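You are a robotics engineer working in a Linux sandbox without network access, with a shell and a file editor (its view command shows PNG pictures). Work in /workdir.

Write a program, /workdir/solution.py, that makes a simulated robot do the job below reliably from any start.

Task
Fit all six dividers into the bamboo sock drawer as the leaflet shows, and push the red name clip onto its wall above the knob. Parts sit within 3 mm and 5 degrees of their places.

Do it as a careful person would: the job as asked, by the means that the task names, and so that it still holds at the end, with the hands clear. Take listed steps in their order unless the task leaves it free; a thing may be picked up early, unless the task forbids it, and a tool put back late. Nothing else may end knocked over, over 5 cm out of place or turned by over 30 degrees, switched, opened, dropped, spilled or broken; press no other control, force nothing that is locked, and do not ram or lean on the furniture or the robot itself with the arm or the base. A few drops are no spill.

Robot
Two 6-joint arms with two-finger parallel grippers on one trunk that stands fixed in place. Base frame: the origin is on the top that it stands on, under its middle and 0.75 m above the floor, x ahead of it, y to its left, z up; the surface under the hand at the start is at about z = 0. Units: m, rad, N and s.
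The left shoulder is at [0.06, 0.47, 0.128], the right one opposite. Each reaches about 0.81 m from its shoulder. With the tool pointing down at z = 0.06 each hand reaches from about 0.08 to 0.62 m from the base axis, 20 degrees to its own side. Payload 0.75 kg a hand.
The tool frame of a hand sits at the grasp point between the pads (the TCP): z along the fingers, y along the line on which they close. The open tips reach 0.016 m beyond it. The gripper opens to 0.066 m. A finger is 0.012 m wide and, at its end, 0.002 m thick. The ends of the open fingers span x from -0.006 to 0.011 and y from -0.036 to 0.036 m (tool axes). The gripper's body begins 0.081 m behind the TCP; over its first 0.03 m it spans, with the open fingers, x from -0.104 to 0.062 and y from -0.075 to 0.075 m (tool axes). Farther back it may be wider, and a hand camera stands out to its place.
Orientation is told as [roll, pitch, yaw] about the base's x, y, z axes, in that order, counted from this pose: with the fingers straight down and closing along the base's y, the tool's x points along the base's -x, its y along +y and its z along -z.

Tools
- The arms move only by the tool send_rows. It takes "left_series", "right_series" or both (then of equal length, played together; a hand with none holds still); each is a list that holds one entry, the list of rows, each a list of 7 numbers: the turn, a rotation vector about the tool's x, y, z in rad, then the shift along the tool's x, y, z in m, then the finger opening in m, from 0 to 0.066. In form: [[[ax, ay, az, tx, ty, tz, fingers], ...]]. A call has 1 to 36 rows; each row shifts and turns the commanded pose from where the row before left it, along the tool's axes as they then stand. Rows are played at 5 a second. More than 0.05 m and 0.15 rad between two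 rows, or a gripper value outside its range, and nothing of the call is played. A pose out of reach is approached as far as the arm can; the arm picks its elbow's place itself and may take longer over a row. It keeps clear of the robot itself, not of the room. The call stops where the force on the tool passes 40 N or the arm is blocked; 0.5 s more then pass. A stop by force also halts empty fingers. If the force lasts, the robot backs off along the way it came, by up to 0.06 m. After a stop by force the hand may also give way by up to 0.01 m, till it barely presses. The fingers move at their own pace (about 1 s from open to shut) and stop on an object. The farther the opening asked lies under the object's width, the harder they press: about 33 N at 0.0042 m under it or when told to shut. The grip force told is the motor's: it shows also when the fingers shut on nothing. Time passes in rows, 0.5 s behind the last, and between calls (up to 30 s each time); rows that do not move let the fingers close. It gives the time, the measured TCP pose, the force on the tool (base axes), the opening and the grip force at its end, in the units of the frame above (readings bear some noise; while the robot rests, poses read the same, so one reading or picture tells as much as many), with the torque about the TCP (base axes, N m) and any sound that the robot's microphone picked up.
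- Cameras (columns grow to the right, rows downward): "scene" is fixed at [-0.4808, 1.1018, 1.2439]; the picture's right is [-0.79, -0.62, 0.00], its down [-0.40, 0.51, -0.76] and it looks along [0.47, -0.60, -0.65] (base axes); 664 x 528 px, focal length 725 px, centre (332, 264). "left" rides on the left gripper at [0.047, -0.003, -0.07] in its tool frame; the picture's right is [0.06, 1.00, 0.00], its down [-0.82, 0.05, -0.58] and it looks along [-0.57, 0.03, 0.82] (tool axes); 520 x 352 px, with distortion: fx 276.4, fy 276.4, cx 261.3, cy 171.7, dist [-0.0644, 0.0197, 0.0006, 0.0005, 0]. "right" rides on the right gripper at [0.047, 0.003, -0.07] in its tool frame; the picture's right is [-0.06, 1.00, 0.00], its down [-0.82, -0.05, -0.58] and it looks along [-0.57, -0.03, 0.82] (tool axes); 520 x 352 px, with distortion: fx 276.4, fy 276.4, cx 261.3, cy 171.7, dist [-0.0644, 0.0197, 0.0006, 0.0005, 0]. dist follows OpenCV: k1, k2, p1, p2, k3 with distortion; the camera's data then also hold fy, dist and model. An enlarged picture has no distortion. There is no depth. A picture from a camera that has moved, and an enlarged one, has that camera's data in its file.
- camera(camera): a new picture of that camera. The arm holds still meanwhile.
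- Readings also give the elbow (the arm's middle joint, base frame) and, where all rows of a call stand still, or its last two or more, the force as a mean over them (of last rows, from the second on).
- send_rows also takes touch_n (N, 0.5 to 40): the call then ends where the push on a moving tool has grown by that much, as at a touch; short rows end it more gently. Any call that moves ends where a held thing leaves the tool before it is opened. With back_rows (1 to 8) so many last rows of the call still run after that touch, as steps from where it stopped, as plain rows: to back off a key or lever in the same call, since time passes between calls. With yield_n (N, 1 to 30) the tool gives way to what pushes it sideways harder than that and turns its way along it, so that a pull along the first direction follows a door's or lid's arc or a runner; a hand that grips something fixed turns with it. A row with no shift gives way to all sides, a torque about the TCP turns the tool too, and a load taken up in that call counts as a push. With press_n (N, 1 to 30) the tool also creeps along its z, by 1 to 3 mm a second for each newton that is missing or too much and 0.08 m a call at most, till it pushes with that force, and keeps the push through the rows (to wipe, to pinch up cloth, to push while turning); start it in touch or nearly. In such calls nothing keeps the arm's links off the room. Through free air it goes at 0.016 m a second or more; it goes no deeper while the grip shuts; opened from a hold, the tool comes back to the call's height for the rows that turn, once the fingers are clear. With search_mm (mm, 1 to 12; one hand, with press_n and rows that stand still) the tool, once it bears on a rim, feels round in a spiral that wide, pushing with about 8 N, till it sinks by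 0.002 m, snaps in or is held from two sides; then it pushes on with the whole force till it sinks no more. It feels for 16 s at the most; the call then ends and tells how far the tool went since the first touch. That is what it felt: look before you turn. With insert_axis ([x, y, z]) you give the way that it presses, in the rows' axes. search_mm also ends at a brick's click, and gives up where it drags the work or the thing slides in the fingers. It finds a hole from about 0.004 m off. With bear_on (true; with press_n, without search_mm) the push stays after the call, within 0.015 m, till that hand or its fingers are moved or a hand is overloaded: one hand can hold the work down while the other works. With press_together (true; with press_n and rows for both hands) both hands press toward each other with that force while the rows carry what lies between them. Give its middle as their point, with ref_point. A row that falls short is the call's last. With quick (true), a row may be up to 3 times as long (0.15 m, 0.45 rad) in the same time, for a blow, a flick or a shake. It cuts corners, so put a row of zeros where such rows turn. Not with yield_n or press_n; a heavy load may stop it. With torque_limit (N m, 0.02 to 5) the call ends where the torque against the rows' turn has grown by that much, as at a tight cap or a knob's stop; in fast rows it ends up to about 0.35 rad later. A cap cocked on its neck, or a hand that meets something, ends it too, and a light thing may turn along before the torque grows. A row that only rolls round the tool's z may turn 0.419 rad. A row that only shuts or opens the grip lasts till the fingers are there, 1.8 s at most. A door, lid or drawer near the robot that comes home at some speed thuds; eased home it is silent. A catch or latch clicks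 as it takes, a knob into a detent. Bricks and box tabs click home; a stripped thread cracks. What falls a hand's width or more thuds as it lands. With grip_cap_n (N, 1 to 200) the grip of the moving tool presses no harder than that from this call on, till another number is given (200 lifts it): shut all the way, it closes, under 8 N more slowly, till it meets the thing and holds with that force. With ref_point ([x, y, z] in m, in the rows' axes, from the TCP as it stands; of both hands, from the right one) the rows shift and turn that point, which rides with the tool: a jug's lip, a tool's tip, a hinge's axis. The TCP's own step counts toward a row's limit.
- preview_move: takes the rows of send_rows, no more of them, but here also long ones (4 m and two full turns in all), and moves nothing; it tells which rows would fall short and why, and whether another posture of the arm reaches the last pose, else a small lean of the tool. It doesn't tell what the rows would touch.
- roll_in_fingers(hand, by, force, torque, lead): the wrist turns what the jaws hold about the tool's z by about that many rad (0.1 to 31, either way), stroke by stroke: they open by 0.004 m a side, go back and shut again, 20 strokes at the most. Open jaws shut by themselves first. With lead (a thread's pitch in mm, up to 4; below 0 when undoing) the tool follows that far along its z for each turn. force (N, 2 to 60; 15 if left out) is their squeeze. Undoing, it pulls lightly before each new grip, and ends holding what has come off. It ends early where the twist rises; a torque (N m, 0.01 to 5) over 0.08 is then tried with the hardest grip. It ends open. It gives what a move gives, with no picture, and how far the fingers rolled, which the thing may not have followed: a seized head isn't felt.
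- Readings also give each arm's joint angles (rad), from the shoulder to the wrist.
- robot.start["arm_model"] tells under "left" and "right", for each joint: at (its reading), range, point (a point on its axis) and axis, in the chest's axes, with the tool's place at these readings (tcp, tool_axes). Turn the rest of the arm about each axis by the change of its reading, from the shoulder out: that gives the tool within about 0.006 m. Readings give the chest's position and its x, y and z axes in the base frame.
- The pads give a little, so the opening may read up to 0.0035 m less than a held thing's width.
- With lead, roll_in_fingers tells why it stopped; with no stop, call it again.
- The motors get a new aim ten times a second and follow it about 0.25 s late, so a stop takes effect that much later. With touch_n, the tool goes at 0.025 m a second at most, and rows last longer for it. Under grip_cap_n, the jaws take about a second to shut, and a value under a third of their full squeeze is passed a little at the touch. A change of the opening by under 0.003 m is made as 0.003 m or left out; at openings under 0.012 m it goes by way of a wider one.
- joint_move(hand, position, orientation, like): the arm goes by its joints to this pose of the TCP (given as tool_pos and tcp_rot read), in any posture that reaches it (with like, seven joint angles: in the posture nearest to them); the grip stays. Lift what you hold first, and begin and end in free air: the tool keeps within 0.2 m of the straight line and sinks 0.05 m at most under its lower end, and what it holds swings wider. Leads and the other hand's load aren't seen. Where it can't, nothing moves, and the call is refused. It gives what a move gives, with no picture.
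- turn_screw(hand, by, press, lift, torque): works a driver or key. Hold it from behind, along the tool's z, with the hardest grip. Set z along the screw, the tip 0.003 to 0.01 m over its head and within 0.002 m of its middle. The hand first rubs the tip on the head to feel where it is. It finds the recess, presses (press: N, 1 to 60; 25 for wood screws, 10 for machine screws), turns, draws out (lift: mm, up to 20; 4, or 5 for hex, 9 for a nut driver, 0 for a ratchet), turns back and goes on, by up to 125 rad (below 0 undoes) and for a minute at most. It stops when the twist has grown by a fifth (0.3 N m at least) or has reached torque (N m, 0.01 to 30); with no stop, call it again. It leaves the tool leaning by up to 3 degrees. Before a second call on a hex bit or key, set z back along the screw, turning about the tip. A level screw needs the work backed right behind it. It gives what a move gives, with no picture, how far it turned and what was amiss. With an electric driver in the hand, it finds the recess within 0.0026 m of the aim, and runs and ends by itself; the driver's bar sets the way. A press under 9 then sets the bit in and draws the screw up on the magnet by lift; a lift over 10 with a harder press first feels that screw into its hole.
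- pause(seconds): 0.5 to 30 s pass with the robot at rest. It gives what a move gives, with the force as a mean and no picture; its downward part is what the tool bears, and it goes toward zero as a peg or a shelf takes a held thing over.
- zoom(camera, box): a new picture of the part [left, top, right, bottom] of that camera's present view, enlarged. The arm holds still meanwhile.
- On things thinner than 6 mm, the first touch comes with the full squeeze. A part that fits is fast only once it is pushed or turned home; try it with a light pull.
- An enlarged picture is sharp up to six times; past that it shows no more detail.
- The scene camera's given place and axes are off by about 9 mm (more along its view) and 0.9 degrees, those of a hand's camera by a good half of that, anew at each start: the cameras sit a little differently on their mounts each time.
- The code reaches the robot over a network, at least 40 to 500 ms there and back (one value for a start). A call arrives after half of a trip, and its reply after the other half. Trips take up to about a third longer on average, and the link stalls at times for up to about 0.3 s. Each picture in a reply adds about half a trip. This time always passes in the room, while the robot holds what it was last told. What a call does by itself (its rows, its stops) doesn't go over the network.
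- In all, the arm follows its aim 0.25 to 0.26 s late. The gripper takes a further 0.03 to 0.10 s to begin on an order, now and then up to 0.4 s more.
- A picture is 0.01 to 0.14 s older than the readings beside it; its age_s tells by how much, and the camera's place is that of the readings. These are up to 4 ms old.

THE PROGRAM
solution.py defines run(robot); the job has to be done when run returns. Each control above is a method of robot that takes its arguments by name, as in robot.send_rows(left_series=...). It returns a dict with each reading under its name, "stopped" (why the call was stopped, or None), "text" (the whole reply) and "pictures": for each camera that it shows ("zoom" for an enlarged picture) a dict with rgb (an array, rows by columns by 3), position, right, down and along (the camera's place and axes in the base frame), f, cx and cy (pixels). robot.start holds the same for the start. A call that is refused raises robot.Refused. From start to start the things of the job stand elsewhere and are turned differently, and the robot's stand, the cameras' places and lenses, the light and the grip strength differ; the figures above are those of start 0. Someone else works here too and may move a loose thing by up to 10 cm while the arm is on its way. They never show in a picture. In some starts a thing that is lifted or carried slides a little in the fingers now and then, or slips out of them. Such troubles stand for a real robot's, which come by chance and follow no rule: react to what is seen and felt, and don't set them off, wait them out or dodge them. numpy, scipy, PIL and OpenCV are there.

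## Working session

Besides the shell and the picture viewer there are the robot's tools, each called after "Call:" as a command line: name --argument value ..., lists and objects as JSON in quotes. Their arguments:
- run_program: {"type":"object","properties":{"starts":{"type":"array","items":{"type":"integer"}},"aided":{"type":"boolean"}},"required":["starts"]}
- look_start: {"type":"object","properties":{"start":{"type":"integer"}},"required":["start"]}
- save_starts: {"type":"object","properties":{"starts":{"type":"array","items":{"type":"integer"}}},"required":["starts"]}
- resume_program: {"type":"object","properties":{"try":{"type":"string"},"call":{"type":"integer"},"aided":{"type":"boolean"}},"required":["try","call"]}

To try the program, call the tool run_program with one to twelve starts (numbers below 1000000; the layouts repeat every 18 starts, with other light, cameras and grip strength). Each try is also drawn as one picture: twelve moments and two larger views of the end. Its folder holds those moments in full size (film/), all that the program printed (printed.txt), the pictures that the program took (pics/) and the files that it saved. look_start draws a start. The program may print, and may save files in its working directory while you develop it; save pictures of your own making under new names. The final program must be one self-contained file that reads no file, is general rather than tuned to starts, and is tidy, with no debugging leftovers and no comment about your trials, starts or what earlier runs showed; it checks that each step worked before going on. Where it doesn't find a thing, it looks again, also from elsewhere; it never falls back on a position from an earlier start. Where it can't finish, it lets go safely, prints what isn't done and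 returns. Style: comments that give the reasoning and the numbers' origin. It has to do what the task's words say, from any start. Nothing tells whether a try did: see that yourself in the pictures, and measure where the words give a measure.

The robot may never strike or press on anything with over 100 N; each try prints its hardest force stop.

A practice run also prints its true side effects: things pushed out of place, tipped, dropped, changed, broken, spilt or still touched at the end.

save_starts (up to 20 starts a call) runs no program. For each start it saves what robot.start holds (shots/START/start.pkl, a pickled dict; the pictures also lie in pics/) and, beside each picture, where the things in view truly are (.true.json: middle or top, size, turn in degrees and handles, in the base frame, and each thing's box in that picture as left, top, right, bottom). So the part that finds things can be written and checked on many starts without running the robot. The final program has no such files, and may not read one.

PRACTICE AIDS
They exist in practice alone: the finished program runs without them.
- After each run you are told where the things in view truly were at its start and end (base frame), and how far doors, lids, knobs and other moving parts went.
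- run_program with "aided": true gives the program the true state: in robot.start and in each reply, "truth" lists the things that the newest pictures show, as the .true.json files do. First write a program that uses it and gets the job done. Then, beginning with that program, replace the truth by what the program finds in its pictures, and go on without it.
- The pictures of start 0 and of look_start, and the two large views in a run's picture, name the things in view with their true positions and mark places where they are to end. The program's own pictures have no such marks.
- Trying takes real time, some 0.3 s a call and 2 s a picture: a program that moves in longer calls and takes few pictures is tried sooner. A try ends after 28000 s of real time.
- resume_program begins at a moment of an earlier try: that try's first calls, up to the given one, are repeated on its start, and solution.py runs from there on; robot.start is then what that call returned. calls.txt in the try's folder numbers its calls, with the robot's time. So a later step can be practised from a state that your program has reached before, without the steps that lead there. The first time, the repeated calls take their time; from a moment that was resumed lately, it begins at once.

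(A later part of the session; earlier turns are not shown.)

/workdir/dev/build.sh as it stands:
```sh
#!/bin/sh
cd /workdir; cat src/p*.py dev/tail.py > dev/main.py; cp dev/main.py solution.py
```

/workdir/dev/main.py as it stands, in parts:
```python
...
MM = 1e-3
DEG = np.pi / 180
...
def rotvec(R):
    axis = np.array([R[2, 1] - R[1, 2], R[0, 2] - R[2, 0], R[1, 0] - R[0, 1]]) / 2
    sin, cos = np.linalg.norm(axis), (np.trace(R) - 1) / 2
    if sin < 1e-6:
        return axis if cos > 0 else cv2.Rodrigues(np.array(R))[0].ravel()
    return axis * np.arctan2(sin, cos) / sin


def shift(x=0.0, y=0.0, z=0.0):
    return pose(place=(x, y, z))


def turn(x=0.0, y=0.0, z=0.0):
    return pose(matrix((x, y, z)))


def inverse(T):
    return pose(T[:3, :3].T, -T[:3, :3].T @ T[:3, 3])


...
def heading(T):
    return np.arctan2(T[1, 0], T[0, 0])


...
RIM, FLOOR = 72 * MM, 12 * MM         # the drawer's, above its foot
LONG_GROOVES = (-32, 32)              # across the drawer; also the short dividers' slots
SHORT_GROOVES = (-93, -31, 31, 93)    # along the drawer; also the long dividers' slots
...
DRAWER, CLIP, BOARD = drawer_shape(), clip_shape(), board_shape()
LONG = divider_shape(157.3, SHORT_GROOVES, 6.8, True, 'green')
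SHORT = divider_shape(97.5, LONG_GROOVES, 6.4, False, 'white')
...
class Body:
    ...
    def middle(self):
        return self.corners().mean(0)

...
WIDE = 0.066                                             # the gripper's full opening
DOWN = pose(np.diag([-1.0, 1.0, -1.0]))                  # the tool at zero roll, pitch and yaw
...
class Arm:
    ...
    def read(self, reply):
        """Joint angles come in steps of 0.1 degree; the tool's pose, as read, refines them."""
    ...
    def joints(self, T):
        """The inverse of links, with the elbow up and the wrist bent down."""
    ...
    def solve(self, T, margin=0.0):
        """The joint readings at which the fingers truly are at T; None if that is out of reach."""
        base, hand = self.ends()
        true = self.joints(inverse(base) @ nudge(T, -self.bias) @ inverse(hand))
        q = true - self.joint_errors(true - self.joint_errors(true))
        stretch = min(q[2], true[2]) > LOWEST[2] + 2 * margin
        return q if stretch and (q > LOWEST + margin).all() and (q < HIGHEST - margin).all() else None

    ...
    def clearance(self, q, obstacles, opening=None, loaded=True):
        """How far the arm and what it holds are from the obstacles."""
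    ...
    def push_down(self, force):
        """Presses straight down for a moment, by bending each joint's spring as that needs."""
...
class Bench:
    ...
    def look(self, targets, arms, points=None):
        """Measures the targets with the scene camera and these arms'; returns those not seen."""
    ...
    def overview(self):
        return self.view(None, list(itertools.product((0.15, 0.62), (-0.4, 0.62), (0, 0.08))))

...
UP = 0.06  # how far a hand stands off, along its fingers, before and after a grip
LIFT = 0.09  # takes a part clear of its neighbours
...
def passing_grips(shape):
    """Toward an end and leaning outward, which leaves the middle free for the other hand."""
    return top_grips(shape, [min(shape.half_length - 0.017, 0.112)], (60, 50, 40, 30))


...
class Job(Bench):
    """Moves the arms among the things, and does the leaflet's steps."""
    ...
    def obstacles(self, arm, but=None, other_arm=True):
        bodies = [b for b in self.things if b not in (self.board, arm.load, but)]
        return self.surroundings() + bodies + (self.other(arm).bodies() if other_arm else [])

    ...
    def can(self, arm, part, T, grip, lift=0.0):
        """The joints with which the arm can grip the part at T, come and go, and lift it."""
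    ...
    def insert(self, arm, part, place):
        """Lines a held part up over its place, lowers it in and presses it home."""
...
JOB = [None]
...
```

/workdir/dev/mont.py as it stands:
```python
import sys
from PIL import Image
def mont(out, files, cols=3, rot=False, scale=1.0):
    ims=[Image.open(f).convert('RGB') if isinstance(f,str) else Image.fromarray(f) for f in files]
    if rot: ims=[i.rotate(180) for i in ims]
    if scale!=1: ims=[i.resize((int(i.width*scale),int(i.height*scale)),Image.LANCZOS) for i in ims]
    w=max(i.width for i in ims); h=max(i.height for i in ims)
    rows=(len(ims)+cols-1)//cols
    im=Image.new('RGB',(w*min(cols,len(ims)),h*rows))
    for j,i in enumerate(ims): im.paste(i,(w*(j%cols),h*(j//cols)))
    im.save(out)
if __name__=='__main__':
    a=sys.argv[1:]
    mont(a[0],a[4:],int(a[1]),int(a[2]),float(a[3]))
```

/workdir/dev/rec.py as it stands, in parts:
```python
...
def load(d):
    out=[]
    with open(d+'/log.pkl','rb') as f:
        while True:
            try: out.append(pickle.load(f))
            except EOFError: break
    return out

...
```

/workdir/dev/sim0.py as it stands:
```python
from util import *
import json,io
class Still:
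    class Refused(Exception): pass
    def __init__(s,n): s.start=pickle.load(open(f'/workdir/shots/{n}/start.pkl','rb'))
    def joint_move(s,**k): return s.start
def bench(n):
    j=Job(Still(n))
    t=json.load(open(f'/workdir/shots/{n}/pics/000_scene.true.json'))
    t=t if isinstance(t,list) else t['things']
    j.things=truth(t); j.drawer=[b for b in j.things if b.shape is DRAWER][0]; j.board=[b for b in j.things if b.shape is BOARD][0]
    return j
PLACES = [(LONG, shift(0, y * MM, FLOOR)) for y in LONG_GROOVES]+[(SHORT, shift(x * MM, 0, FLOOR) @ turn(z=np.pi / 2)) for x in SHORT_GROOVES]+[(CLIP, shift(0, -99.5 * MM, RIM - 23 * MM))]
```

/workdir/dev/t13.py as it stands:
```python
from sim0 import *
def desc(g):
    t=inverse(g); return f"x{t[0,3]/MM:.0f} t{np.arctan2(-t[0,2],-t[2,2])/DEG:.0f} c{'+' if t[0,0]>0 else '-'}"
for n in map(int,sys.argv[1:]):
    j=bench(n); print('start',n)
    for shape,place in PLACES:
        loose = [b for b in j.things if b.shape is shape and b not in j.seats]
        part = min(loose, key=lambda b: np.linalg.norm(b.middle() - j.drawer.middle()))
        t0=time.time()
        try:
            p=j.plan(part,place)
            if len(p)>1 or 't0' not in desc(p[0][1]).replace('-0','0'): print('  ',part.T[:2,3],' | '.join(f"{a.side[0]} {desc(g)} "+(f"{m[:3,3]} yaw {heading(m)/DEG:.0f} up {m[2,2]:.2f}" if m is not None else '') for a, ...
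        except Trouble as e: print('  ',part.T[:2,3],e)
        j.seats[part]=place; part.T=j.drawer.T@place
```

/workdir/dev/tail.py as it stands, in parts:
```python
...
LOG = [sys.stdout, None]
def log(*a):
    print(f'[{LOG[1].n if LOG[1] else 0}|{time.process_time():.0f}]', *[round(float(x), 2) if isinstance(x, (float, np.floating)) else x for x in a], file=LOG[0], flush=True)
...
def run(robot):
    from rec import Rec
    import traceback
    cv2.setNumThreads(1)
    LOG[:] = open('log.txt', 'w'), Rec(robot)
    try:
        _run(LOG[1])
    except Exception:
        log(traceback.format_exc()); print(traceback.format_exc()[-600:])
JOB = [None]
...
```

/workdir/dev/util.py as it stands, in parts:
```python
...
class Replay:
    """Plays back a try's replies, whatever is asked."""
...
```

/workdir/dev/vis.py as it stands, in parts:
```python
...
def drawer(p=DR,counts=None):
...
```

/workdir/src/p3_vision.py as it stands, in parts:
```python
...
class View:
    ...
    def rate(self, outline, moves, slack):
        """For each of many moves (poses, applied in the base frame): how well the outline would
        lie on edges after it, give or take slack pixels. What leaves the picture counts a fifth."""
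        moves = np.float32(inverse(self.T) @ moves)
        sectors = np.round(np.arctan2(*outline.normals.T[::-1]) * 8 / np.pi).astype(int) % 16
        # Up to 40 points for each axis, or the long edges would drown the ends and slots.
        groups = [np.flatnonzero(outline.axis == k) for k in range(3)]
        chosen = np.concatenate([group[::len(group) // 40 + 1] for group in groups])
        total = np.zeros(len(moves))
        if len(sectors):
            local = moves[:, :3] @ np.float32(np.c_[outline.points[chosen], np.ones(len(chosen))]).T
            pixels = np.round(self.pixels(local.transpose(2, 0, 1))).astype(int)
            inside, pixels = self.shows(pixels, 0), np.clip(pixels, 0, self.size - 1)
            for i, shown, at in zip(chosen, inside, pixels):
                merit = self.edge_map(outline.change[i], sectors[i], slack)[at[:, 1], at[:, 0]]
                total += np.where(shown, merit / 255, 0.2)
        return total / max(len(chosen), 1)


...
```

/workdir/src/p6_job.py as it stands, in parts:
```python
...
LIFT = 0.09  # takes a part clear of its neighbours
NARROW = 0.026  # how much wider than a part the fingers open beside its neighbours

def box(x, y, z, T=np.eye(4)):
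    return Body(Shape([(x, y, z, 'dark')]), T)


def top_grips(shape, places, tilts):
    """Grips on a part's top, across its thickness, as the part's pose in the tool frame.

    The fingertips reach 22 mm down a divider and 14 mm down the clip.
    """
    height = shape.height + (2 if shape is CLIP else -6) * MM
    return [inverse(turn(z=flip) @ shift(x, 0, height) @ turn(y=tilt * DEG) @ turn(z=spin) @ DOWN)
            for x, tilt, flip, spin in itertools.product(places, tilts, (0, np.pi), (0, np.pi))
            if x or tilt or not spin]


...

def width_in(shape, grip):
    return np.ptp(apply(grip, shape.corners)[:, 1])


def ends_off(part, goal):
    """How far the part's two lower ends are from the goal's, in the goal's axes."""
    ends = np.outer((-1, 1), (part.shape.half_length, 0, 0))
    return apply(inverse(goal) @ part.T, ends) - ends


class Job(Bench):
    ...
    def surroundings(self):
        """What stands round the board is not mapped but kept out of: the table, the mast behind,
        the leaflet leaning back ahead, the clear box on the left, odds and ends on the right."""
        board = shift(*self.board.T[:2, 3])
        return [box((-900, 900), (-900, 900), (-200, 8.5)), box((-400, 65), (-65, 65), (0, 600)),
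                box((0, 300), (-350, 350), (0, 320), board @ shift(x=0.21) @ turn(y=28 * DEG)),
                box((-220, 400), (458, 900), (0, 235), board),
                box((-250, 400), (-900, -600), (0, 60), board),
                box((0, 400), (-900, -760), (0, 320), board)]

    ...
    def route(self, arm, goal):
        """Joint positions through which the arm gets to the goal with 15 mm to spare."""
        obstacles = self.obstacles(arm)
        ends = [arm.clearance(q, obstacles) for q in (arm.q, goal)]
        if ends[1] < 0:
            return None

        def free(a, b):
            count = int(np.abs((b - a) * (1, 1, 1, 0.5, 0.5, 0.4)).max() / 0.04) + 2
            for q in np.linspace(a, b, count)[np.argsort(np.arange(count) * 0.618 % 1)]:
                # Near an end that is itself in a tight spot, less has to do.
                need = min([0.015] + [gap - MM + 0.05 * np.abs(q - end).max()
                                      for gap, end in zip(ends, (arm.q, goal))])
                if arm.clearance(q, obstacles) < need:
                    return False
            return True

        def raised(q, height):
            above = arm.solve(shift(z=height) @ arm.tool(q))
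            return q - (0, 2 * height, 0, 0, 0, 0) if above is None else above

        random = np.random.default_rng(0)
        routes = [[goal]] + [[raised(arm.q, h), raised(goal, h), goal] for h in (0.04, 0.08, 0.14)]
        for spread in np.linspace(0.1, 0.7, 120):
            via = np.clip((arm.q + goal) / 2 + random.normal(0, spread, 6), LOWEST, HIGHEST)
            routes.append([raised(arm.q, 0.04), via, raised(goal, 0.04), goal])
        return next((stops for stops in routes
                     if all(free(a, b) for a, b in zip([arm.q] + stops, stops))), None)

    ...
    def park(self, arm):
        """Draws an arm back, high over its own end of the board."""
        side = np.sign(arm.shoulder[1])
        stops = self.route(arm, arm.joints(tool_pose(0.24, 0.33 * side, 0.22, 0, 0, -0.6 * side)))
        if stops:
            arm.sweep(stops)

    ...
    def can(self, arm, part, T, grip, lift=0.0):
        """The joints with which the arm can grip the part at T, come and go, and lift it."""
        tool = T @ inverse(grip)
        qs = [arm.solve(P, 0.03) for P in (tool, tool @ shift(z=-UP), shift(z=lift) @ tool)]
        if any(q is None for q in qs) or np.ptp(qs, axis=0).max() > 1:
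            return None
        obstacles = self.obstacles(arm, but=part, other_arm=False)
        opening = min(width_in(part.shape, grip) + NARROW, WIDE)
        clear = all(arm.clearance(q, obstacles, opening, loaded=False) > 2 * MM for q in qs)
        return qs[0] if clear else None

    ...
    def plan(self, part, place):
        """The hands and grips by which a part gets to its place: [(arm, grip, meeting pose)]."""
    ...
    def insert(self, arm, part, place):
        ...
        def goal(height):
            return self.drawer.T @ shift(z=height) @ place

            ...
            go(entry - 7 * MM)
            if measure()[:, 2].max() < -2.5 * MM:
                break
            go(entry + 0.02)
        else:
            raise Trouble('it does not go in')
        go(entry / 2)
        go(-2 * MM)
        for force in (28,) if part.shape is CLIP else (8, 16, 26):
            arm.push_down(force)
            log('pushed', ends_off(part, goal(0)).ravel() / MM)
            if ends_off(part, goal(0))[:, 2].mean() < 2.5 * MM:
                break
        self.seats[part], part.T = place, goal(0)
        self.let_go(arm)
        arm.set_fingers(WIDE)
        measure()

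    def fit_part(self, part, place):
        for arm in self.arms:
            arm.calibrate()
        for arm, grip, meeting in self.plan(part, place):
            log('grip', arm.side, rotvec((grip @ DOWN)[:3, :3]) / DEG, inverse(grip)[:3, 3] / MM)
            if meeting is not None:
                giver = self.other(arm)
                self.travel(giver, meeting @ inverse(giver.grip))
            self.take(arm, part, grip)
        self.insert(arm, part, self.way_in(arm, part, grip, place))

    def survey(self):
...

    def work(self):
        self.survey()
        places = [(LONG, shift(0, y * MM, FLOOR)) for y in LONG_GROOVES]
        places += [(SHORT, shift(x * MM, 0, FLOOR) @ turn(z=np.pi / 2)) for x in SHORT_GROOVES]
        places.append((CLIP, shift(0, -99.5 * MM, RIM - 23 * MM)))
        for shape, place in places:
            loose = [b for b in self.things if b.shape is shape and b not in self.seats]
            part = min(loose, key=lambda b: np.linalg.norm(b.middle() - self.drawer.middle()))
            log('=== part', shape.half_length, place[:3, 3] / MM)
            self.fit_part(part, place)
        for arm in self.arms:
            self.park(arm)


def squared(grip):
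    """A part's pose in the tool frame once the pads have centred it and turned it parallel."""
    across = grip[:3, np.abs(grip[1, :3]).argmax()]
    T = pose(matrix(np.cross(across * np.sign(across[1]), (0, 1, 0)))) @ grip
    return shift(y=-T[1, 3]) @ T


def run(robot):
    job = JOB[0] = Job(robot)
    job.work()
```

```bash
cd /workdir && tail -5 runs/011_start0/calls.txt; ls -l --time-style=full-iso runs/011_start0/mine | sed -n '2,4p;$p'; ls -ld --time-style=full-iso runs/01* runs/00[789]*; sed -n '60,110p' runs/011_start0/calls.txt | cut -c1-110; python - <<'EOF'
import sys; sys.path.insert(0,'dev')
import rec
L=rec.load('runs/011_start0')
r=L[187][3]
print({k:(v if k not in('pictures','truth') else type(v)) for k,v in r.items()})
EOF
```

```text
186 330.9 s send_rows
187 332.6 s send_rows
188 336.1 s send_rows
189 344.1 s send_rows
190 351.4 s send_rows
-rw-r--r-- 1 agent agent 293035 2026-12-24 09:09:57.223442455 +0000 000_left.png
-rw-r--r-- 1 agent agent 243977 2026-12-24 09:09:57.215442454 +0000 000_right.png
-rw-r--r-- 1 agent agent 598663 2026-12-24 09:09:57.211442454 +0000 000_scene.png
-rw-r--r-- 1 agent agent 211871 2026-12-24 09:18:41.159461604 +0000 180_zoom.png
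drwxr-xr-x 5 agent agent 4096 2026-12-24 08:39:46.259376265 +0000 runs/007_start0
drwxr-xr-x 5 agent agent 4096 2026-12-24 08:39:46.115376260 +0000 runs/007_start1
drwxr-xr-x 5 agent agent 4096 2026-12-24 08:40:16.895377385 +0000 runs/007_start10
drwxr-xr-x 5 agent agent 4096 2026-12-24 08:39:43.547376166 +0000 runs/007_start11
drwxr-xr-x 5 agent agent 4096 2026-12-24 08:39:45.119376224 +0000 runs/007_start12
drwxr-xr-x 5 agent agent 4096 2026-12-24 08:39:59.647376755 +0000 runs/007_start14
drwxr-xr-x 5 agent agent 4096 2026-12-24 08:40:03.527376896 +0000 runs/007_start17
drwxr-xr-x 5 agent agent 4096 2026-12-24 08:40:17.111377393 +0000 runs/007_start4
drwxr-xr-x 5 agent agent 4096 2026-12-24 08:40:04.723376940 +0000 runs/007_start7
drwxr-xr-x 5 agent agent 4096 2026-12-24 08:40:00.143376773 +0000 runs/007_start8
drwxr-xr-x 5 agent agent 4096 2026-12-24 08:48:21.875395111 +0000 runs/008_start0
drwxr-xr-x 5 agent agent 4096 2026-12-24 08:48:24.739395215 +0000 runs/008_start17
drwxr-xr-x 5 agent agent 4096 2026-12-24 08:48:04.607394479 +0000 runs/008_start4
drwxr-xr-x 5 agent agent 4096 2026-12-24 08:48:19.759395033 +0000 runs/008_start7
drwxr-xr-x 6 agent agent 4096 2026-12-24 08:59:29.471419511 +0000 runs/009_start0
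drwxr-xr-x 6 agent agent 4096 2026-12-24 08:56:18.939412547 +0000 runs/009_start7
drwxr-xr-x 6 agent agent 4096 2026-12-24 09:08:48.855439956 +0000 runs/010_start0
drwxr-xr-x 6 agent agent 4096 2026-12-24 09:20:21.439465269 +0000 runs/011_start0
drwxr-xr-x 6 agent agent 4096 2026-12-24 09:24:51.599475143 +0000 runs/011_start7
60 134.4 s send_rows
61 135.3 s send_rows
62 136.2 s send_rows
63 137.1 s send_rows
64 139.1 s send_rows
65 139.3 s zoom
66 139.6 s camera
67 139.9 s zoom
68 143.9 s send_rows
69 146.8 s send_rows
70 148.9 s send_rows
71 150.2 s send_rows
72 151.5 s send_rows
73 154.7 s send_rows
74 156.3 s send_rows
75 156.6 s zoom
76 156.9 s camera
77 157.2 s zoom
78 164.7 s send_rows
79 164.8 s zoom
80 165.1 s camera
81 167.4 s send_rows
82 170.3 s send_rows
83 171.2 s send_rows
84 172.8 s send_rows
85 176.3 s send_rows
86 183.7 s send_rows
87 186.0 s send_rows
88 186.2 s zoom
89 186.5 s camera
90 186.8 s zoom
91 190.7 s send_rows
92 191.6 s send_rows
93 192.4 s send_rows
94 193.3 s send_rows
95 194.2 s send_rows
96 195.1 s send_rows
97 195.2 s zoom
98 195.6 s camera
99 195.9 s zoom
100 198.0 s send_rows
101 198.9 s send_rows
102 199.8 s send_rows
103 200.6 s send_rows
104 201.5 s send_rows
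105 201.7 s zoom
106 202.0 s camera
107 202.3 s zoom
108 204.9 s send_rows
109 205.8 s send_rows
110 206.7 s send_rows
{'stopped': None, 'text': "time: 332.6\nleft_tool_pos: [0.4579, 0.1074, 0.2181]\nleft_tcp_rot: [-0.037, -0.7, -2.101]\nleft_contact_force: [0.7, -0.9, 0.4]\nleft_mean force: [0.08, -0.15, 0.13]\nleft_wrist_torque: [0.03, 0.03, -0.02]\nleft_grip_width: 0.0659\nleft_grip_force: 0.1\nleft_joint angles: [0.497, 0.7, 0.0, 0.698, 0.712, 1.759, -1.484]\nleft_elbow: [0.27, 0.356, 0.3191]\nright_tool_pos: [0.2804, -0.1486, 0.0674]\nright_tcp_rot: [-0.075, -0.918, 0.134]\nright_contact_force: [1.0, -1.8, 0.4]\nright_mean force: [-0.13, -1.71, -0.14]\nright_wrist_torque: [0.02, 0.01, 0.04]\nright_grip_width: 0.0038\nright_grip_force: 32.9\nright_joint angles: [1.377, 0.202, 0.0, 2.199, -1.23, 0.962, 2.155]\nright_elbow: [0.0832, -0.3541, 0.41]\nright joints allow a turn about the tool's z of: [0.873, -5.236]\nchest position: [0.0, 0.0, 0.1278]\nchest axes: [[1.0, 0.0, 0.0], [0.0, 1.0, 0.0], [0.0, 0.0, 1.0]]", 'time': 332.6, 'left_tool_pos': [0.4579, 0.1074, 0.2181], 'left_tcp_rot': [-0.037, -0.7, -2.101], 'left_contact_force': [0.7, -0.9, 0.4], 'left_mean force': [0.08, -0.15, 0.13], 'left_wrist_torque': [0.03, 0.03, -0.02], 'left_grip_width': 0.0659, 'left_grip_force': 0.1, 'left_joint angles': [0.497, 0.7, 0.0, 0.698, 0.712, 1.759, -1.484], 'left_elbow': [0.27, 0.356, 0.3191], 'right_tool_pos': [0.2804, -0.1486, 0.0674], 'right_tcp_rot': [-0.075, -0.918, 0.134], 'right_contact_force': [1.0, -1.8, 0.4], 'right_mean force': [-0.13, -1.71, -0.14], 'right_wrist_torque': [0.02, 0.01, 0.04], 'right_grip_width': 0.0038, 'right_grip_force': 32.9, 'right_joint angles': [1.377, 0.202, 0.0, 2.199, -1.23, 0.962, 2.155], 'right_elbow': [0.0832, -0.3541, 0.41], "right joints allow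 a turn about the tool's z of": [0.873, -5.236], 'chest position': [0.0, 0.0, 0.1278], 'chest axes': [[1.0, 0.0, 0.0], [0.0, 1.0, 0.0], [0.0, 0.0, 1.0]], 'truth': <class 'list'>, 'pictures': <class 'dict'>}
```

```bash
cd /workdir && python - <<'EOF'
s=open('src/p6_job.py').read()
s=s.replace("NARROW = 0.026","NARROW = 0.018")
old=s[s.index("    def work(self):"):s.index("def squared")]
new='''    def work(self):
        log('missing', len(self.survey()))
        places = [(LONG, shift(0, y * MM, FLOOR)) for y in LONG_GROOVES]
        shorts = [shift(x * MM, 0, FLOOR) @ turn(z=np.pi / 2) for x in SHORT_GROOVES]
        places += [(SHORT, T) for T in sorted(shorts, key=lambda T: -(self.drawer.T @ T)[1, 3])]
        places.append((CLIP, shift(0, -99.5 * MM, RIM - 23 * MM)))
        for shape, place in places:
            for attempt in range(3):
                keep(self)
                loose = [b for b in self.things if b.shape is shape and b not in self.seats]
                part = min(loose, key=lambda b: np.linalg.norm(b.middle() - self.drawer.middle()))
                log('=== part', shape.half_length, place[:3, 3] / MM)
                try:
                    self.fit_part(part, place)
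                    break
                except Trouble as trouble:
                    log('TROUBLE', trouble)
                    print(trouble)
                    if any(arm.load for arm in self.arms) or 'moved' not in str(trouble):
                        self.overview()
                        raise
        for arm in self.arms:
            self.park(arm)
        self.look([self.drawer], [])


'''
s=s.replace(old,new)
s=s.replace("""            log('grip', arm.side, rotvec((grip @ DOWN)[:3, :3]) / DEG, inverse(grip)[:3, 3] / MM)""","""            log('grip', arm.side, np.arccos(-grip[2, 2]) / DEG, inverse(grip)[:3, 3] / MM)""")
open('src/p6_job.py','w').write(s)
s=open('dev/tail.py').read()
s=s.replace("print(traceback.format_exc()[-600:])","print(LOG[1].n, traceback.format_exc().strip().splitlines()[-1][:200])")
s+='''def keep(job):
    import pickle, os
    if type(job.robot).__name__ != 'Rec': return
    shapes = dict(DRAWER=DRAWER, BOARD=BOARD, LONG=LONG, SHORT=SHORT, CLIP=CLIP)
    state = dict(scene=job.scene_pose, things=[([k for k, v in shapes.items() if v is b.shape][0], b.T, job.seats.get(b)) for b in job.things],
                 arms=[{k: (job.things.index(v) if k == 'load' and v else v) for k, v in a.__dict__.items() if k not in ('robot', 'lens')} for a in job.arms])
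    os.makedirs('states', exist_ok=True); pickle.dump(state, open(f'states/{job.robot.n:03d}.pkl', 'wb'))
'''
open('dev/tail.py','w').write(s)
EOF
sh dev/build.sh; cd dev; python t13.py 9 11 3
```

```text
start 9
   [0.39 0.39] l x0 t-20 c+  0.1s
   [ 0.35 -0.07] r x-80 t-30 c+  | l x-0 t20 c- [0.38 0.1  0.13] yaw 90 up 0.99 0.2s
   [ 0.35 -0.11] r x-80 t-40 c+  | l x-0 t10 c- [0.38 0.1  0.13] yaw 90 up 1.00 0.1s
   [ 0.35 -0.15] r x-80 t-60 c+  | l x0 t-0 c- [0.38 0.1  0.13] yaw 90 up 0.97 0.1s
   [ 0.35 -0.2 ] r x-80 t-60 c+  | l x0 t-0 c- [0.38 0.1  0.13] yaw 90 up 0.97 0.2s
start 11
   [ 0.35 -0.07] r x-80 t-30 c+  | l x-0 t20 c- [0.38 0.1  0.13] yaw 90 up 0.99 0.2s
   [ 0.35 -0.11] r x-80 t-40 c+  | l x-0 t10 c- [0.38 0.1  0.13] yaw 90 up 1.00 0.2s
   [ 0.35 -0.15] r x-80 t-60 c+  | l x0 t-0 c- [0.38 0.1  0.13] yaw 90 up 0.97 0.2s
   [ 0.35 -0.2 ] r x-80 t-60 c+  | l x0 t-0 c- [0.38 0.1  0.13] yaw 90 up 0.97 0.2s
   [0.42 0.56] l x-0 t20 c-  0.1s
start 3
   [ 0.35 -0.12] r x0 t30 c-  0.1s
   [ 0.35 -0.16] r x-80 t-60 c+  | l x0 t-0 c- [0.38 0.1  0.13] yaw 90 up 0.97 0.2s
   [ 0.35 -0.2 ] r x-80 t-60 c+  | l x0 t-0 c- [0.38 0.1  0.13] yaw 90 up 0.97 0.2s
   [ 0.35 -0.25] r x-80 t-60 c+  | l x0 t-0 c- [0.38 0.1  0.13] yaw 90 up 0.97 0.2s
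```

Call:
run_program --starts '[0,1,3,5,7,9,11,15]' --aided true

```text
start 0: the program ran to its end; ended at 287 s after 121 calls; force stops 0; side effects: none; picture: runs/012_start0/film.png
truly, at the start (base frame, m): bamboo sock drawer middle [0.397, 0.11, 0.045], turned -90.0 degrees; long divider middle [0.392, 0.39, 0.038], turned 0.0 degrees; long divider middle [0.392, 0.335, 0.038], turned 0.0 degrees; short divider middle [0.352, -0.115, 0.038], turned 0.0 degrees; short divider middle [0.352, -0.16, 0.038], turned 0.0 degrees; short divider middle [0.352, -0.205, 0.038], turned 0.0 degrees; short divider middle [0.352, -0.25, 0.038], turned 0.0 degrees; red name clip middle [0.433, 0.49, 0.022], turned -99.0 degrees; grey work board middle [0.392, 0.11, 0.01], turned -90.0 degrees; sock drawer leaflet middle [0.704, 0.11, 0.133], turned -90.0 degrees
truly, at the end (base frame, m): bamboo sock drawer middle [0.397, 0.11, 0.045], turned -90.0 degrees; long divider middle [0.375, 0.111, 0.05], turned 90.0 degrees; long divider middle [0.439, 0.111, 0.05], turned 90.0 degrees; short divider middle [0.352, -0.115, 0.038], turned 0.0 degrees; short divider middle [0.352, -0.16, 0.038], turned 0.0 degrees; short divider middle [0.352, -0.205, 0.038], turned 0.0 degrees; short divider middle [0.352, -0.25, 0.038], turned 0.0 degrees; red name clip middle [0.433, 0.49, 0.022], turned -99.0 degrees; base tier left door middle [0.326, 0.581, 0.121], turned to 0.0 degrees (shut 0.0, open 150.0); base tier front snap bead middle [0.435, 0.583, 0.217], slid to 0.0 (shut 0.0, open 0.004); base tier door frame middle [0.435, 0.581, 0.096], turned to 90.0 degrees (shut 0.0, open 90.0); grey work board middle [0.392, 0.11, 0.01], turned -90.0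 degrees; base tier right door middle [0.544, 0.58, 0.121], turned to 0.0 degrees (shut 0.0, open 150.0)
truly, parts that move: spray bottle trigger turns from 0 (shut) to 20 (open) degrees: -0 at the start, -0 to -0 on the way, -0 at the end; base tier front snap bead slides from 0 (shut) to 4 (open) mm: 0 at the start, 0 to 0 on the way, 0 at the end; base tier door frame turns from 0 (shut) to 90 (open) degrees: 90 at the start, 90 to 90 on the way, 90 at the end; base tier right door turns from 0 (shut) to 150 (open) degrees: 0 at the start, 0 to 0 on the way, 0 at the end; base tier left door turns from 0 (shut) to 150 (open) degrees: 0 at the start, 0 to 0 on the way, 0 at the end; base tier left side panel turns from 0 (shut) to 90 (open) degrees: 90 at the start, 90 to 90 on the way, 90 at the end
no free way for the right arm
121 <run_path>.Trouble: no free way for the right arm

start 1: the program ran to its end; ended at 318 s after 137 calls; force stops 0; side effects: none; picture: runs/012_start1/film.png
truly, at the start (base frame, m): bamboo sock drawer middle [0.355, 0.091, 0.045], turned -149.0 degrees; long divider middle [0.392, 0.39, 0.038], turned 0.0 degrees; long divider middle [0.392, 0.335, 0.038], turned 0.0 degrees; short divider middle [0.352, -0.115, 0.038], turned 0.0 degrees; short divider middle [0.352, -0.16, 0.038], turned 0.0 degrees; short divider middle [0.352, -0.205, 0.038], turned 0.0 degrees; short divider middle [0.352, -0.25, 0.038], turned 0.0 degrees; red name clip middle [0.361, 0.453, 0.022], turned 120.0 degrees; grey work board middle [0.392, 0.11, 0.01], turned -90.0 degrees; sock drawer leaflet middle [0.709, 0.126, 0.133], turned -91.0 degrees
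truly, at the end (base frame, m): bamboo sock drawer middle [0.355, 0.092, 0.045], turned -149.0 degrees; long divider middle [0.376, 0.056, 0.05], turned 31.0 degrees; long divider middle [0.344, 0.111, 0.05], turned 31.0 degrees; short divider middle [0.352, -0.115, 0.038], turned 0.0 degrees; short divider middle [0.352, -0.16, 0.038], turned 0.0 degrees; short divider middle [0.352, -0.205, 0.038], turned 0.0 degrees; short divider middle [0.352, -0.25, 0.038], turned 0.0 degrees; red name clip middle [0.361, 0.453, 0.022], turned 120.0 degrees; grey work board middle [0.392, 0.11, 0.01], turned -90.0 degrees; sock drawer leaflet middle [0.709, 0.126, 0.133], turned -91.0 degrees
truly, parts that move: base tier front snap bead slides from 0 (shut) to 4 (open) mm: 0 at the start, 0 to 0 on the way, 0 at the end; base tier door frame turns from 0 (shut) to 90 (open) degrees: 90 at the start, 90 to 90 on the way, 90 at the end; base tier right door turns from 0 (shut) to 150 (open) degrees: 0 at the start, 0 to 0 on the way, 0 at the end; base tier left door turns from 0 (shut) to 150 (open) degrees: 0 at the start, 0 to 0 on the way, 0 at the end; base tier left side panel turns from 0 (shut) to 90 (open) degrees: 90 at the start, 90 to 90 on the way, 90 at the end
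no grip takes it to its place
137 <run_path>.Trouble: no grip takes it to its place

start 3: the program did not end by itself; ended at 72 s after 36 calls; force stops 0; side effects: none; picture: runs/012_start3/film.png
truly, at the start (base frame, m): bamboo sock drawer middle [0.371, 0.121, 0.045], turned -7.0 degrees; long divider middle [0.392, 0.39, 0.038], turned 0.0 degrees; long divider middle [0.392, 0.335, 0.038], turned 0.0 degrees; short divider middle [0.352, -0.115, 0.038], turned 0.0 degrees; short divider middle [0.352, -0.16, 0.038], turned 0.0 degrees; short divider middle [0.352, -0.205, 0.038], turned 0.0 degrees; short divider middle [0.352, -0.25, 0.038], turned 0.0 degrees; red name clip middle [0.356, 0.455, 0.022], turned -102.0 degrees; grey work board middle [0.392, 0.11, 0.01], turned -90.0 degrees; sock drawer leaflet middle [0.711, 0.136, 0.133], turned -92.0 degrees; base tier front snap bead middle [0.38, 0.58, 0.217], slid to 0.0 (shut 0.0, open 0.004)
truly, at the end (base frame, m): bamboo sock drawer middle [0.371, 0.121, 0.045], turned -7.0 degrees; long divider middle [0.392, 0.39, 0.038], turned 0.0 degrees; long divider middle [0.392, 0.335, 0.038], turned 0.0 degrees; short divider middle [0.352, -0.115, 0.038], turned 0.0 degrees; short divider middle [0.352, -0.16, 0.038], turned 0.0 degrees; short divider middle [0.352, -0.205, 0.038], turned 0.0 degrees; short divider middle [0.352, -0.25, 0.038], turned 0.0 degrees; red name clip middle [0.356, 0.455, 0.022], turned -102.0 degrees; base tier left door middle [0.271, 0.576, 0.121], turned to 0.0 degrees (shut 0.0, open 150.0); grey work board middle [0.392, 0.11, 0.01], turned -90.0 degrees; base tier front snap bead middle [0.38, 0.58, 0.217], slid to 0.0 (shut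 0.0, open 0.004); base tier door frame middle [0.38, 0.577, 0.096], turned to 90.0 degrees (shut 0.0, open 90.0); sock drawer leaflet middle [0.711, 0.136, 0.133], turned -92.0 degrees; base tier right door middle [0.489, 0.578, 0.121], turned to 0.0 degrees (shut 0.0, open 150.0)
truly, parts that move: base tier front snap bead slides from 0 (shut) to 4 (open) mm: 0 at the start, 0 to 0 on the way, 0 at the end; base tier right door turns from 0 (shut) to 150 (open) degrees: 0 at the start, 0 to 0 on the way, 0 at the end; base tier door frame turns from 0 (shut) to 90 (open) degrees: 90 at the start, 90 to 90 on the way, 90 at the end; base tier left door turns from 0 (shut) to 150 (open) degrees: 0 at the start, 0 to 0 on the way, 0 at the end

start 5: the simulator could not run this start; take another

start 7: the simulator could not run this start; take another

start 9: the simulator could not run this start; take another

start 11: the simulator could not run this start; take another

start 15: the simulator could not run this start; take another
```

```bash
cd /workdir; ls runs | tail; free -m; cat /sys/fs/cgroup/memory.max /sys/fs/cgroup/memory.peak /sys/fs/cgroup/memory.events 2>/dev/null; tail -5 runs/012_start3/log.txt; cat runs/012_start3/printed.txt; tail -22 runs/012_start0/log.txt | cut -c1-150; cd dev; cat > t14.py <<'EOF'
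from util import *
import resource,io
main.LOG[0]=io.StringIO()
R=Replay(sys.argv[1]); j=main.JOB[0]=Job(R); print(resource.getrusage(0).ru_maxrss/1e3); t=time.process_time(); j.survey()
print(resource.getrusage(0).ru_maxrss/1e3, time.process_time()-t)
EOF
python t14.py 012_start0
```

```text
011_start0
011_start7
012_start0
012_start1
012_start11
012_start15
012_start3
012_start5
012_start7
012_start9
               total        used        free      shared  buff/cache   available
Mem:            3984         349        3610          13         243        3635
Swap:              0           0           0
[36|17] orient right 0.88 [ 2.3 -1.8  0.   4.8 -0.6  4.6]
[36|18] orient right 0.86 [ 0.9  1.3  0.8 -1.   4.9 -3.9]
[36|19] orient right 0.85 [ 0.1  1.1  0.6 -2.2  2.9 -2.8]
[36|20] orient right 0.91 [-0.4 -1.   0.6 -1.3 -2.5 -2. ]
[36|22] add 0.02 0.72
[119|100] grip right 40.0 [-80.5   0.   52. ]
[120|102] TROUBLE no free way for the right arm
[121|102] Traceback (most recent call last):
  File "solution.py", line 1561, in run
    _run(LOG[1])
    ~~~~^^^^^^^^
  File "solution.py", line 1544, in run
    job.work()
    ~~~~~~~~^^
  File "solution.py", line 1522, in work
    self.fit_part(part, place)
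    ~~~~~~~~~~~~~^^^^^^^^^^^^^
  File "solution.py", line 1497, in fit_part
    self.take(arm, part, grip)
    ~~~~~~~~~^^^^^^^^^^^^^^^^^
  File "solution.py", line 1409, in take
    self.travel(arm, part.T @ inverse(grip) @ shift(z=-UP))
    ~~~~~~~~~~~^^^^^^^^^^^^^^^^^^^^^^^^^^^^^^^^^^^^^^^^^^^^
  File "solution.py", line 1303, in travel
    raise Trouble(f'no free way for the {arm.side} arm')
<run_path>.Trouble: no free way for the right arm

104.876
809.332 28.557081973000003
```

```bash
cd /workdir && python - <<'EOF'
s=open('src/p3_vision.py').read()
s=s.replace('''        moves = np.float32(inverse(self.T) @ moves)
''','''        if len(moves) > 3000:  # in halves, to spare memory
            return np.concatenate([self.rate(outline, m, slack) for m in np.array_split(moves, 2)])
        moves = np.float32(inverse(self.T) @ moves)
''')
open('src/p3_vision.py','w').write(s)
EOF
sh dev/build.sh; cd dev; python t14.py 012_start0; cat > t15.py <<'EOF'
from sim0 import *
for run,n in (('012_start0',119),('012_start1',136)):
    j=state(run,n); L,R=j.arms
    part=min([b for b in j.things if b.shape is SHORT], key=lambda b: np.linalg.norm(b.middle() - j.drawer.middle()))
    print(run,[ (b.T[:3,3],round(heading(b.T)/DEG)) for b in j.things], R.errors)
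    for g in passing_grips(SHORT):
        tool=part.T@inverse(g)
        qs=[R.joints(P) for P in (tool, tool @ shift(z=-UP), shift(z=LIFT) @ tool)]
        ok=[R.solve(P,.03) for P in (tool, tool @ shift(z=-UP), shift(z=LIFT) @ tool)]
        print(desc(g),qs[1],[q is not None for q in ok], ok[1] is not None and [round(R.clearance(ok[1],[b],WIDE,False)/MM) for b in j.obstacles(R)], j.can(R,part,part.T,g,LIFT) is not None)
EOF
python t15.py
```

```text
105.2
358.744 26.007868923
012_start0 [(array([0.4 , 0.11, 0.01]), 90), (array([0.38, 0.11, 0.01]), -90), (array([ 0.34, -0.11,  0.01]), 0), (array([ 0.34, -0.16,  0.01]), 180), (array([ 0.34, -0.2 ,  0.01]), 1), (array([ 0.35, -0.25,  0.01]), -180), (array([0.43, 0.11, 0.02]), -90), (array([0.36, 0.11, 0.02]), -90), (array([0.42, 0.49, 0.01]), 81)] [-0.02  0.   -0.    0.07 -0.01  0.02 -0.01 -0.01 -0.01 -0.   -0.   -0.    0.   -0.   -0.    0.  ]
x80 t60 c- [0.55 1.29 0.2  0.8  2.47 0.99] [False, False, False] False False
x80 t60 c+ [ 0.55  1.29  0.2   0.8   2.47 -2.16] [False, False, False] False False
x-80 t-60 c+ [ 1.63  0.29  2.05 -1.13  1.26 -0.87] [True, True, True] [33, -3, 375, 600, 105, 336, 70, 39, 27, 54, 94, 203, 140, 571, 365, 264, 187] False
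x-80 t-60 c- [ 1.63  0.29  2.05 -1.13  1.26  2.27] [True, True, True] [56, -3, 377, 600, 105, 336, 73, 39, 27, 54, 94, 206, 143, 571, 365, 244, 181] False
x80 t50 c- [0.57 1.23 0.2  0.65 2.4  0.9 ] [False, False, False] False False
x80 t50 c+ [ 0.57  1.23  0.2   0.65  2.4  -2.24] [False, False, False] False False
x-80 t-50 c+ [ 1.56  0.2   2.02 -0.98  1.17 -1.06] [True, True, True] [65, -3, 371, 599, 104, 333, 66, 40, 29, 55, 95, 199, 135, 569, 356, 244, 169] False
x-80 t-50 c- [ 1.56  0.2   2.02 -0.98  1.17  2.08] [True, True, True] [75, -3, 374, 599, 104, 333, 69, 39, 28, 54, 94, 202, 139, 569, 356, 219, 157] False
x80 t40 c- [0.59 1.17 0.2  0.5  2.32 0.84] [False, False, False] False False
x80 t40 c+ [ 0.59  1.17  0.2   0.5   2.32 -2.3 ] [False, False, False] False False
x-80 t-40 c+ [ 1.47  0.15  1.97 -0.79  1.11 -1.27] [True, True, True] [85, 6, 367, 598, 104, 331, 62, 42, 31, 56, 95, 193, 130, 566, 350, 226, 149] True
x-80 t-40 c- [ 1.47  0.15  1.97 -0.79  1.11  1.87] [True, True, True] [82, 6, 370, 598, 104, 331, 65, 41, 29, 55, 95, 197, 134, 566, 350, 195, 132] True
x80 t30 c- [0.63 1.12 0.2  0.37 2.23 0.8 ] [False, False, False] False False
x80 t30 c+ [ 0.63  1.12  0.2   0.37  2.23 -2.34] [False, False, False] False False
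x-80 t-30 c+ [ 1.37  0.13  1.9  -0.59  1.09 -1.5 ] [True, True, True] [90, 23, 361, 598, 104, 330, 57, 44, 34, 58, 96, 186, 124, 563, 344, 204, 130] True
x-80 t-30 c- [ 1.37  0.13  1.9  -0.59  1.09  1.64] [True, True, True] [87, 32, 365, 598, 104, 330, 61, 42, 32, 57, 96, 191, 128, 563, 344, 175, 109] True
012_start1 [(array([0.35, 0.08, 0.01]), -150), (array([0.38, 0.1 , 0.01]), -91), (array([ 0.34, -0.12,  0.01]), -180), (array([ 0.34, -0.17,  0.01]), 0), (array([ 0.34, -0.21,  0.01]), 0), (array([ 0.34, -0.26,  0.01]), 180), (array([0.34, 0.11, 0.02]), 30), (array([0.37, 0.05, 0.02]), 30), (array([0.35, 0.45, 0.01]), 119)] [-0.02  0.   -0.01  0.02 -0.01  0.08 -0.01  0.01 -0.02 -0.   -0.    0.    0.    0.    0.    0.  ]
x80 t60 c- [ 1.64  0.29  2.06 -1.13  1.28 -0.87] [True, True, True] [30, 1, 377, 594, 110, 346, 25, 39, 27, 56, 94, 86, 47, 514, 323, 228, 174] False
x80 t60 c+ [ 1.64  0.29  2.06 -1.13  1.28  2.27] [True, True, True] [53, 1, 379, 594, 110, 346, 28, 39, 27, 55, 93, 86, 47, 514, 320, 204, 167] False
x-80 t-60 c+ [0.54 1.28 0.2  0.78 2.48 0.99] [False, False, False] False False
x-80 t-60 c- [ 0.54  1.28  0.2   0.78  2.48 -2.15] [False, False, False] False False
x80 t50 c- [ 1.57  0.2   2.03 -0.98  1.19 -1.06] [True, True, True] [63, -1, 374, 593, 109, 343, 23, 40, 29, 57, 94, 88, 47, 513, 310, 206, 157] False
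x80 t50 c+ [ 1.57  0.2   2.03 -0.98  1.19  2.08] [True, True, True] [73, -1, 376, 593, 109, 343, 25, 39, 28, 56, 94, 88, 46, 513, 310, 176, 144] False
x-80 t-50 c+ [0.57 1.22 0.2  0.62 2.41 0.91] [False, False, False] False False
x-80 t-50 c- [ 0.57  1.22  0.2   0.62  2.41 -2.24] [False, False, False] False False
x80 t40 c- [ 1.48  0.15  1.98 -0.8   1.13 -1.27] [True, True, True] [84, 5, 369, 592, 109, 341, 21, 42, 32, 59, 96, 91, 48, 511, 299, 184, 139] False
x80 t40 c+ [ 1.48  0.15  1.98 -0.8   1.13  1.87] [True, True, True] [80, 5, 372, 592, 109, 341, 22, 41, 30, 58, 95, 91, 47, 511, 299, 149, 122] False
x-80 t-40 c+ [0.6  1.17 0.2  0.48 2.33 0.84] [False, False, False] False False
x-80 t-40 c- [ 0.6   1.17  0.2   0.48  2.33 -2.3 ] [False, False, False] False False
x80 t30 c- [ 1.38  0.12  1.91 -0.6   1.11 -1.5 ] [True, True, True] [88, 25, 363, 591, 108, 339, 20, 44, 34, 61, 97, 96, 50, 508, 290, 164, 121] False
x80 t30 c+ [ 1.38  0.12  1.91 -0.6   1.11  1.64] [True, True, True] [85, 30, 367, 591, 108, 339, 20, 42, 32, 59, 96, 96, 49, 508, 290, 123, 103] False
x-80 t-30 c+ [0.63 1.12 0.2  0.35 2.24 0.8 ] [False, False, False] False False
x-80 t-30 c- [ 0.63  1.12  0.2   0.35  2.24 -2.34] [False, False, False] False False
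```

```bash
cd /workdir && python - <<'EOF'
s=open('src/p6_job.py').read()
s=s.replace('''        return [box((-900, 900), (-900, 900), (-200, 8.5)), box((-400, 65), (-65, 65), (0, 600)),
''','''        return [box((-900, 900), (-900, 900), (-200, 8.5)),
                box((-400, 38), (-38, 38), (0, 600)), box((-400, 58), (-58, 58), (0, 110)),
''')
old=s[s.index("def top_grips"):s.index("def width_in")]
new='''def top_grips(shape, places, tilts, deep):
    """Grips on a part's top, across its thickness, as the part's pose in the tool frame.

    deep: how far down the fingertips reach (they lie 16 mm beyond the tool's origin).
    """
    height = shape.height + 16 * MM - deep
    return [inverse(turn(z=flip) @ shift(x, 0, height) @ turn(y=tilt * DEG) @ turn(z=spin) @ DOWN)
            for x, tilt, flip, spin in itertools.product(places, tilts, (0, np.pi), (0, np.pi))
            if x or tilt or not spin]


def fitting_grips(shape):
    """In the middle, where the fingers pass between the crossing dividers."""
    return top_grips(shape, [0], (0, 10, 20, 30), 0.014 if shape is CLIP else 0.022)


def passing_grips(shape):
    """Toward an end and leaning outward, which leaves the middle free for the other hand."""
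    places = min(shape.half_length - 0.017, 0.112) - np.array([0, 0.02, -0.008])
    return [grip for deep in (0.022, 0.014) for grip in top_grips(shape, places, (60, 50, 40, 30, 15), deep)]


'''
s=s.replace(old,new)
s=s.replace('''            routes.append([raised(arm.q, 0.04), via, raised(goal, 0.04), goal])
''','''            routes += [[via, goal], [raised(arm.q, 0.04), via, raised(goal, 0.04), goal]]
''')
s=s.replace('''        clear = all(arm.clearance(q, obstacles, opening, loaded=False) > 2 * MM for q in qs)
''','''        clear = all(arm.clearance(q, obstacles, fingers, loaded=False) > spare * MM
                    for q, fingers, spare in zip(qs, (opening, WIDE, opening), (0, 8, 8)))
''')
open('src/p6_job.py','w').write(s)
EOF
sh dev/build.sh; cd dev; python t13.py 0 1 2 3 4 5 6 7 8 9 10 11 12 13 14 15 16 17 | grep -v "t-60 c+  | l x0 t-0"; cat > t15.py <<'EOF'
from sim0 import *
for run,n in (('012_start0',119),('012_start1',136)):
    j=state(run,n); L,R=j.arms
    part=min([b for b in j.things if b.shape is SHORT], key=lambda b: np.linalg.norm(b.middle() - j.drawer.middle()))
    p=j.plan(part,PLACES[3][1]); print([desc(g) for a,g,m in p])
    print(j.route(R,R.solve(part.T@inverse(p[0][1])@shift(z=-UP))))
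EOF
python t15.py
```

```text
start 0
   [ 0.35 -0.25] r x0 t30 c-  0.0s
   [0.43 0.49] l x0 t10 c-  0.1s
start 1
   [ 0.35 -0.2 ] r x0 t30 c-  0.0s
start 2
   [ 0.35 -0.25] r x-0 t20 c-  0.1s
   [0.47 0.48] l x-0 t-10 c+  0.1s
start 3
   [ 0.35 -0.12] r x0 t30 c-  0.1s
start 4
start 5
   [ 0.35 -0.07] r x-88 t-40 c+  | l x0 t-0 c- [0.38 0.1  0.13] yaw 90 up 1.00 0.4s
   [ 0.35 -0.2 ] r x-80 t-60 c+  | l x-0 t10 c- [0.38 0.1  0.18] yaw 90 up 1.00 0.4s
start 6
   [ 0.35 -0.07] r x-88 t-40 c+  | l x0 t-0 c- [0.38 0.1  0.13] yaw 90 up 1.00 0.4s
start 7
   [ 0.35 -0.12] r x-0 t20 c-  0.1s
   [ 0.35 -0.16] r x0 t30 c-  0.1s
   [ 0.35 -0.2 ] r x0 t30 c-  0.1s
   [ 0.35 -0.25] r x-80 t-60 c+  | l x-0 t20 c- [0.38 0.02 0.18] yaw 90 up 0.94 0.4s
   [0.45 0.46] l x0 t-20 c+  0.1s
start 8
start 9
   [0.39 0.39] l x0 t-10 c+  0.1s
   [ 0.35 -0.07] r x-88 t-40 c+  | l x0 t-0 c- [0.38 0.1  0.13] yaw 90 up 1.00 0.4s
start 10
   [ 0.35 -0.2 ] r x0 t30 c-  0.1s
   [ 0.35 -0.25] r x-0 t20 c-  0.1s
   [0.45 0.53] no grip takes it to its place
start 11
   [ 0.35 -0.07] r x-88 t-40 c+  | l x0 t-0 c- [0.38 0.1  0.13] yaw 90 up 1.00 0.4s
   [0.42 0.56] l x-0 t20 c-  0.1s
start 12
   [ 0.35 -0.25] r x-0 t20 c-  0.1s
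   [0.44 0.49] l x-0 t-10 c+  0.1s
start 13
   [ 0.35 -0.2 ] r x0 t30 c-  0.1s
   [ 0.35 -0.25] r x-0 t10 c-  0.1s
start 14
   [ 0.35 -0.07] r x-88 t-40 c+  | l x0 t-0 c- [0.38 0.1  0.13] yaw 90 up 1.00 0.6s
   [ 0.35 -0.2 ] r x0 t30 c-  0.1s
start 15
   [0.39 0.34] no grip takes it to its place
   [ 0.35 -0.25] r x-80 t-60 c+  | l x-0 t10 c- [0.38 0.1  0.18] yaw 90 up 1.00 0.4s
start 16
   [ 0.35 -0.25] r x0 t30 c-  0.1s
start 17
   [0.39 0.28] l x-112 t-15 c+  | r x-0 t20 c- [ 0.38 -0.06  0.13] yaw -90 up 0.98 0.4s
   [ 0.35 -0.26] r x0 t30 c-  0.1s
   [0.39 0.45] l x-0 t-30 c+  0.1s
['x-80 t-60 c+', 'x0 t-0 c-']
[array([ 1.29,  0.34,  0.78, -0.33,  1.55,  0.52]), array([ 1.06,  0.23,  1.81, -1.06,  2.12, -0.03]), array([ 1.62,  0.2 ,  2.01, -1.19,  1.3 , -1.02]), array([ 1.62,  0.29,  2.05, -1.23,  1.25, -0.9 ])]
['x88 t60 c-', 'x0 t-0 c-']
[array([ 0.62,  0.44,  0.97,  0.67,  1.48, -1.29]), array([ 0.99,  0.07,  1.39, -0.67,  1.67, -0.71]), array([ 1.63,  0.2 ,  2.02, -1.14,  1.33, -1.09]), array([ 1.63,  0.29,  2.06, -1.17,  1.27, -0.97])]
```

```bash
cd /workdir && python - <<'EOF'
s=open('src/p6_job.py').read()
s=s.replace('''    """In the middle, where the fingers pass between the crossing dividers."""
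    return top_grips(shape, [0], (0, 10, 20, 30), 0.014 if shape is CLIP else 0.022)
''','''    """Midway between slots, where the fingers pass between the crossing dividers."""
    places = (0, 0.062, 0.12) if shape is LONG else (0,)
    return top_grips(shape, places, (0, 10, 20, 30), 0.014 if shape is CLIP else 0.022)
''')
s=s.replace('''        for force in (28,) if part.shape is CLIP else (8, 16, 26):
            arm.push_down(force)
            log('pushed', ends_off(part, goal(0)).ravel() / MM)
            if ends_off(part, goal(0))[:, 2].mean() < 2.5 * MM:
                break
''','''        log('down', ends_off(part, goal(0)).ravel() / MM)
        for force in (14, 28):
            if ends_off(part, goal(0))[:, 2].mean() < 1.5 * MM:
                break
            arm.push_down(force)
            log('pushed', ends_off(part, goal(0)).ravel() / MM)
''')
open('src/p6_job.py','w').write(s)
EOF
sh dev/build.sh; cd dev; python t13.py 9 15 17 | grep -v "t-60 c+  | l x0 t-0"
```

```text
start 9
   [0.39 0.39] l x0 t-10 c+  0.2s
   [ 0.35 -0.07] r x-88 t-40 c+  | l x0 t-0 c- [0.38 0.1  0.13] yaw 90 up 1.00 0.4s
start 15
   [0.39 0.34] l x-62 t-30 c-  0.2s
   [ 0.35 -0.25] r x-80 t-60 c+  | l x-0 t10 c- [0.38 0.1  0.18] yaw 90 up 1.00 0.4s
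start 17
   [ 0.35 -0.26] r x0 t30 c-  0.1s
   [0.39 0.45] l x-0 t-30 c+  0.1s
```

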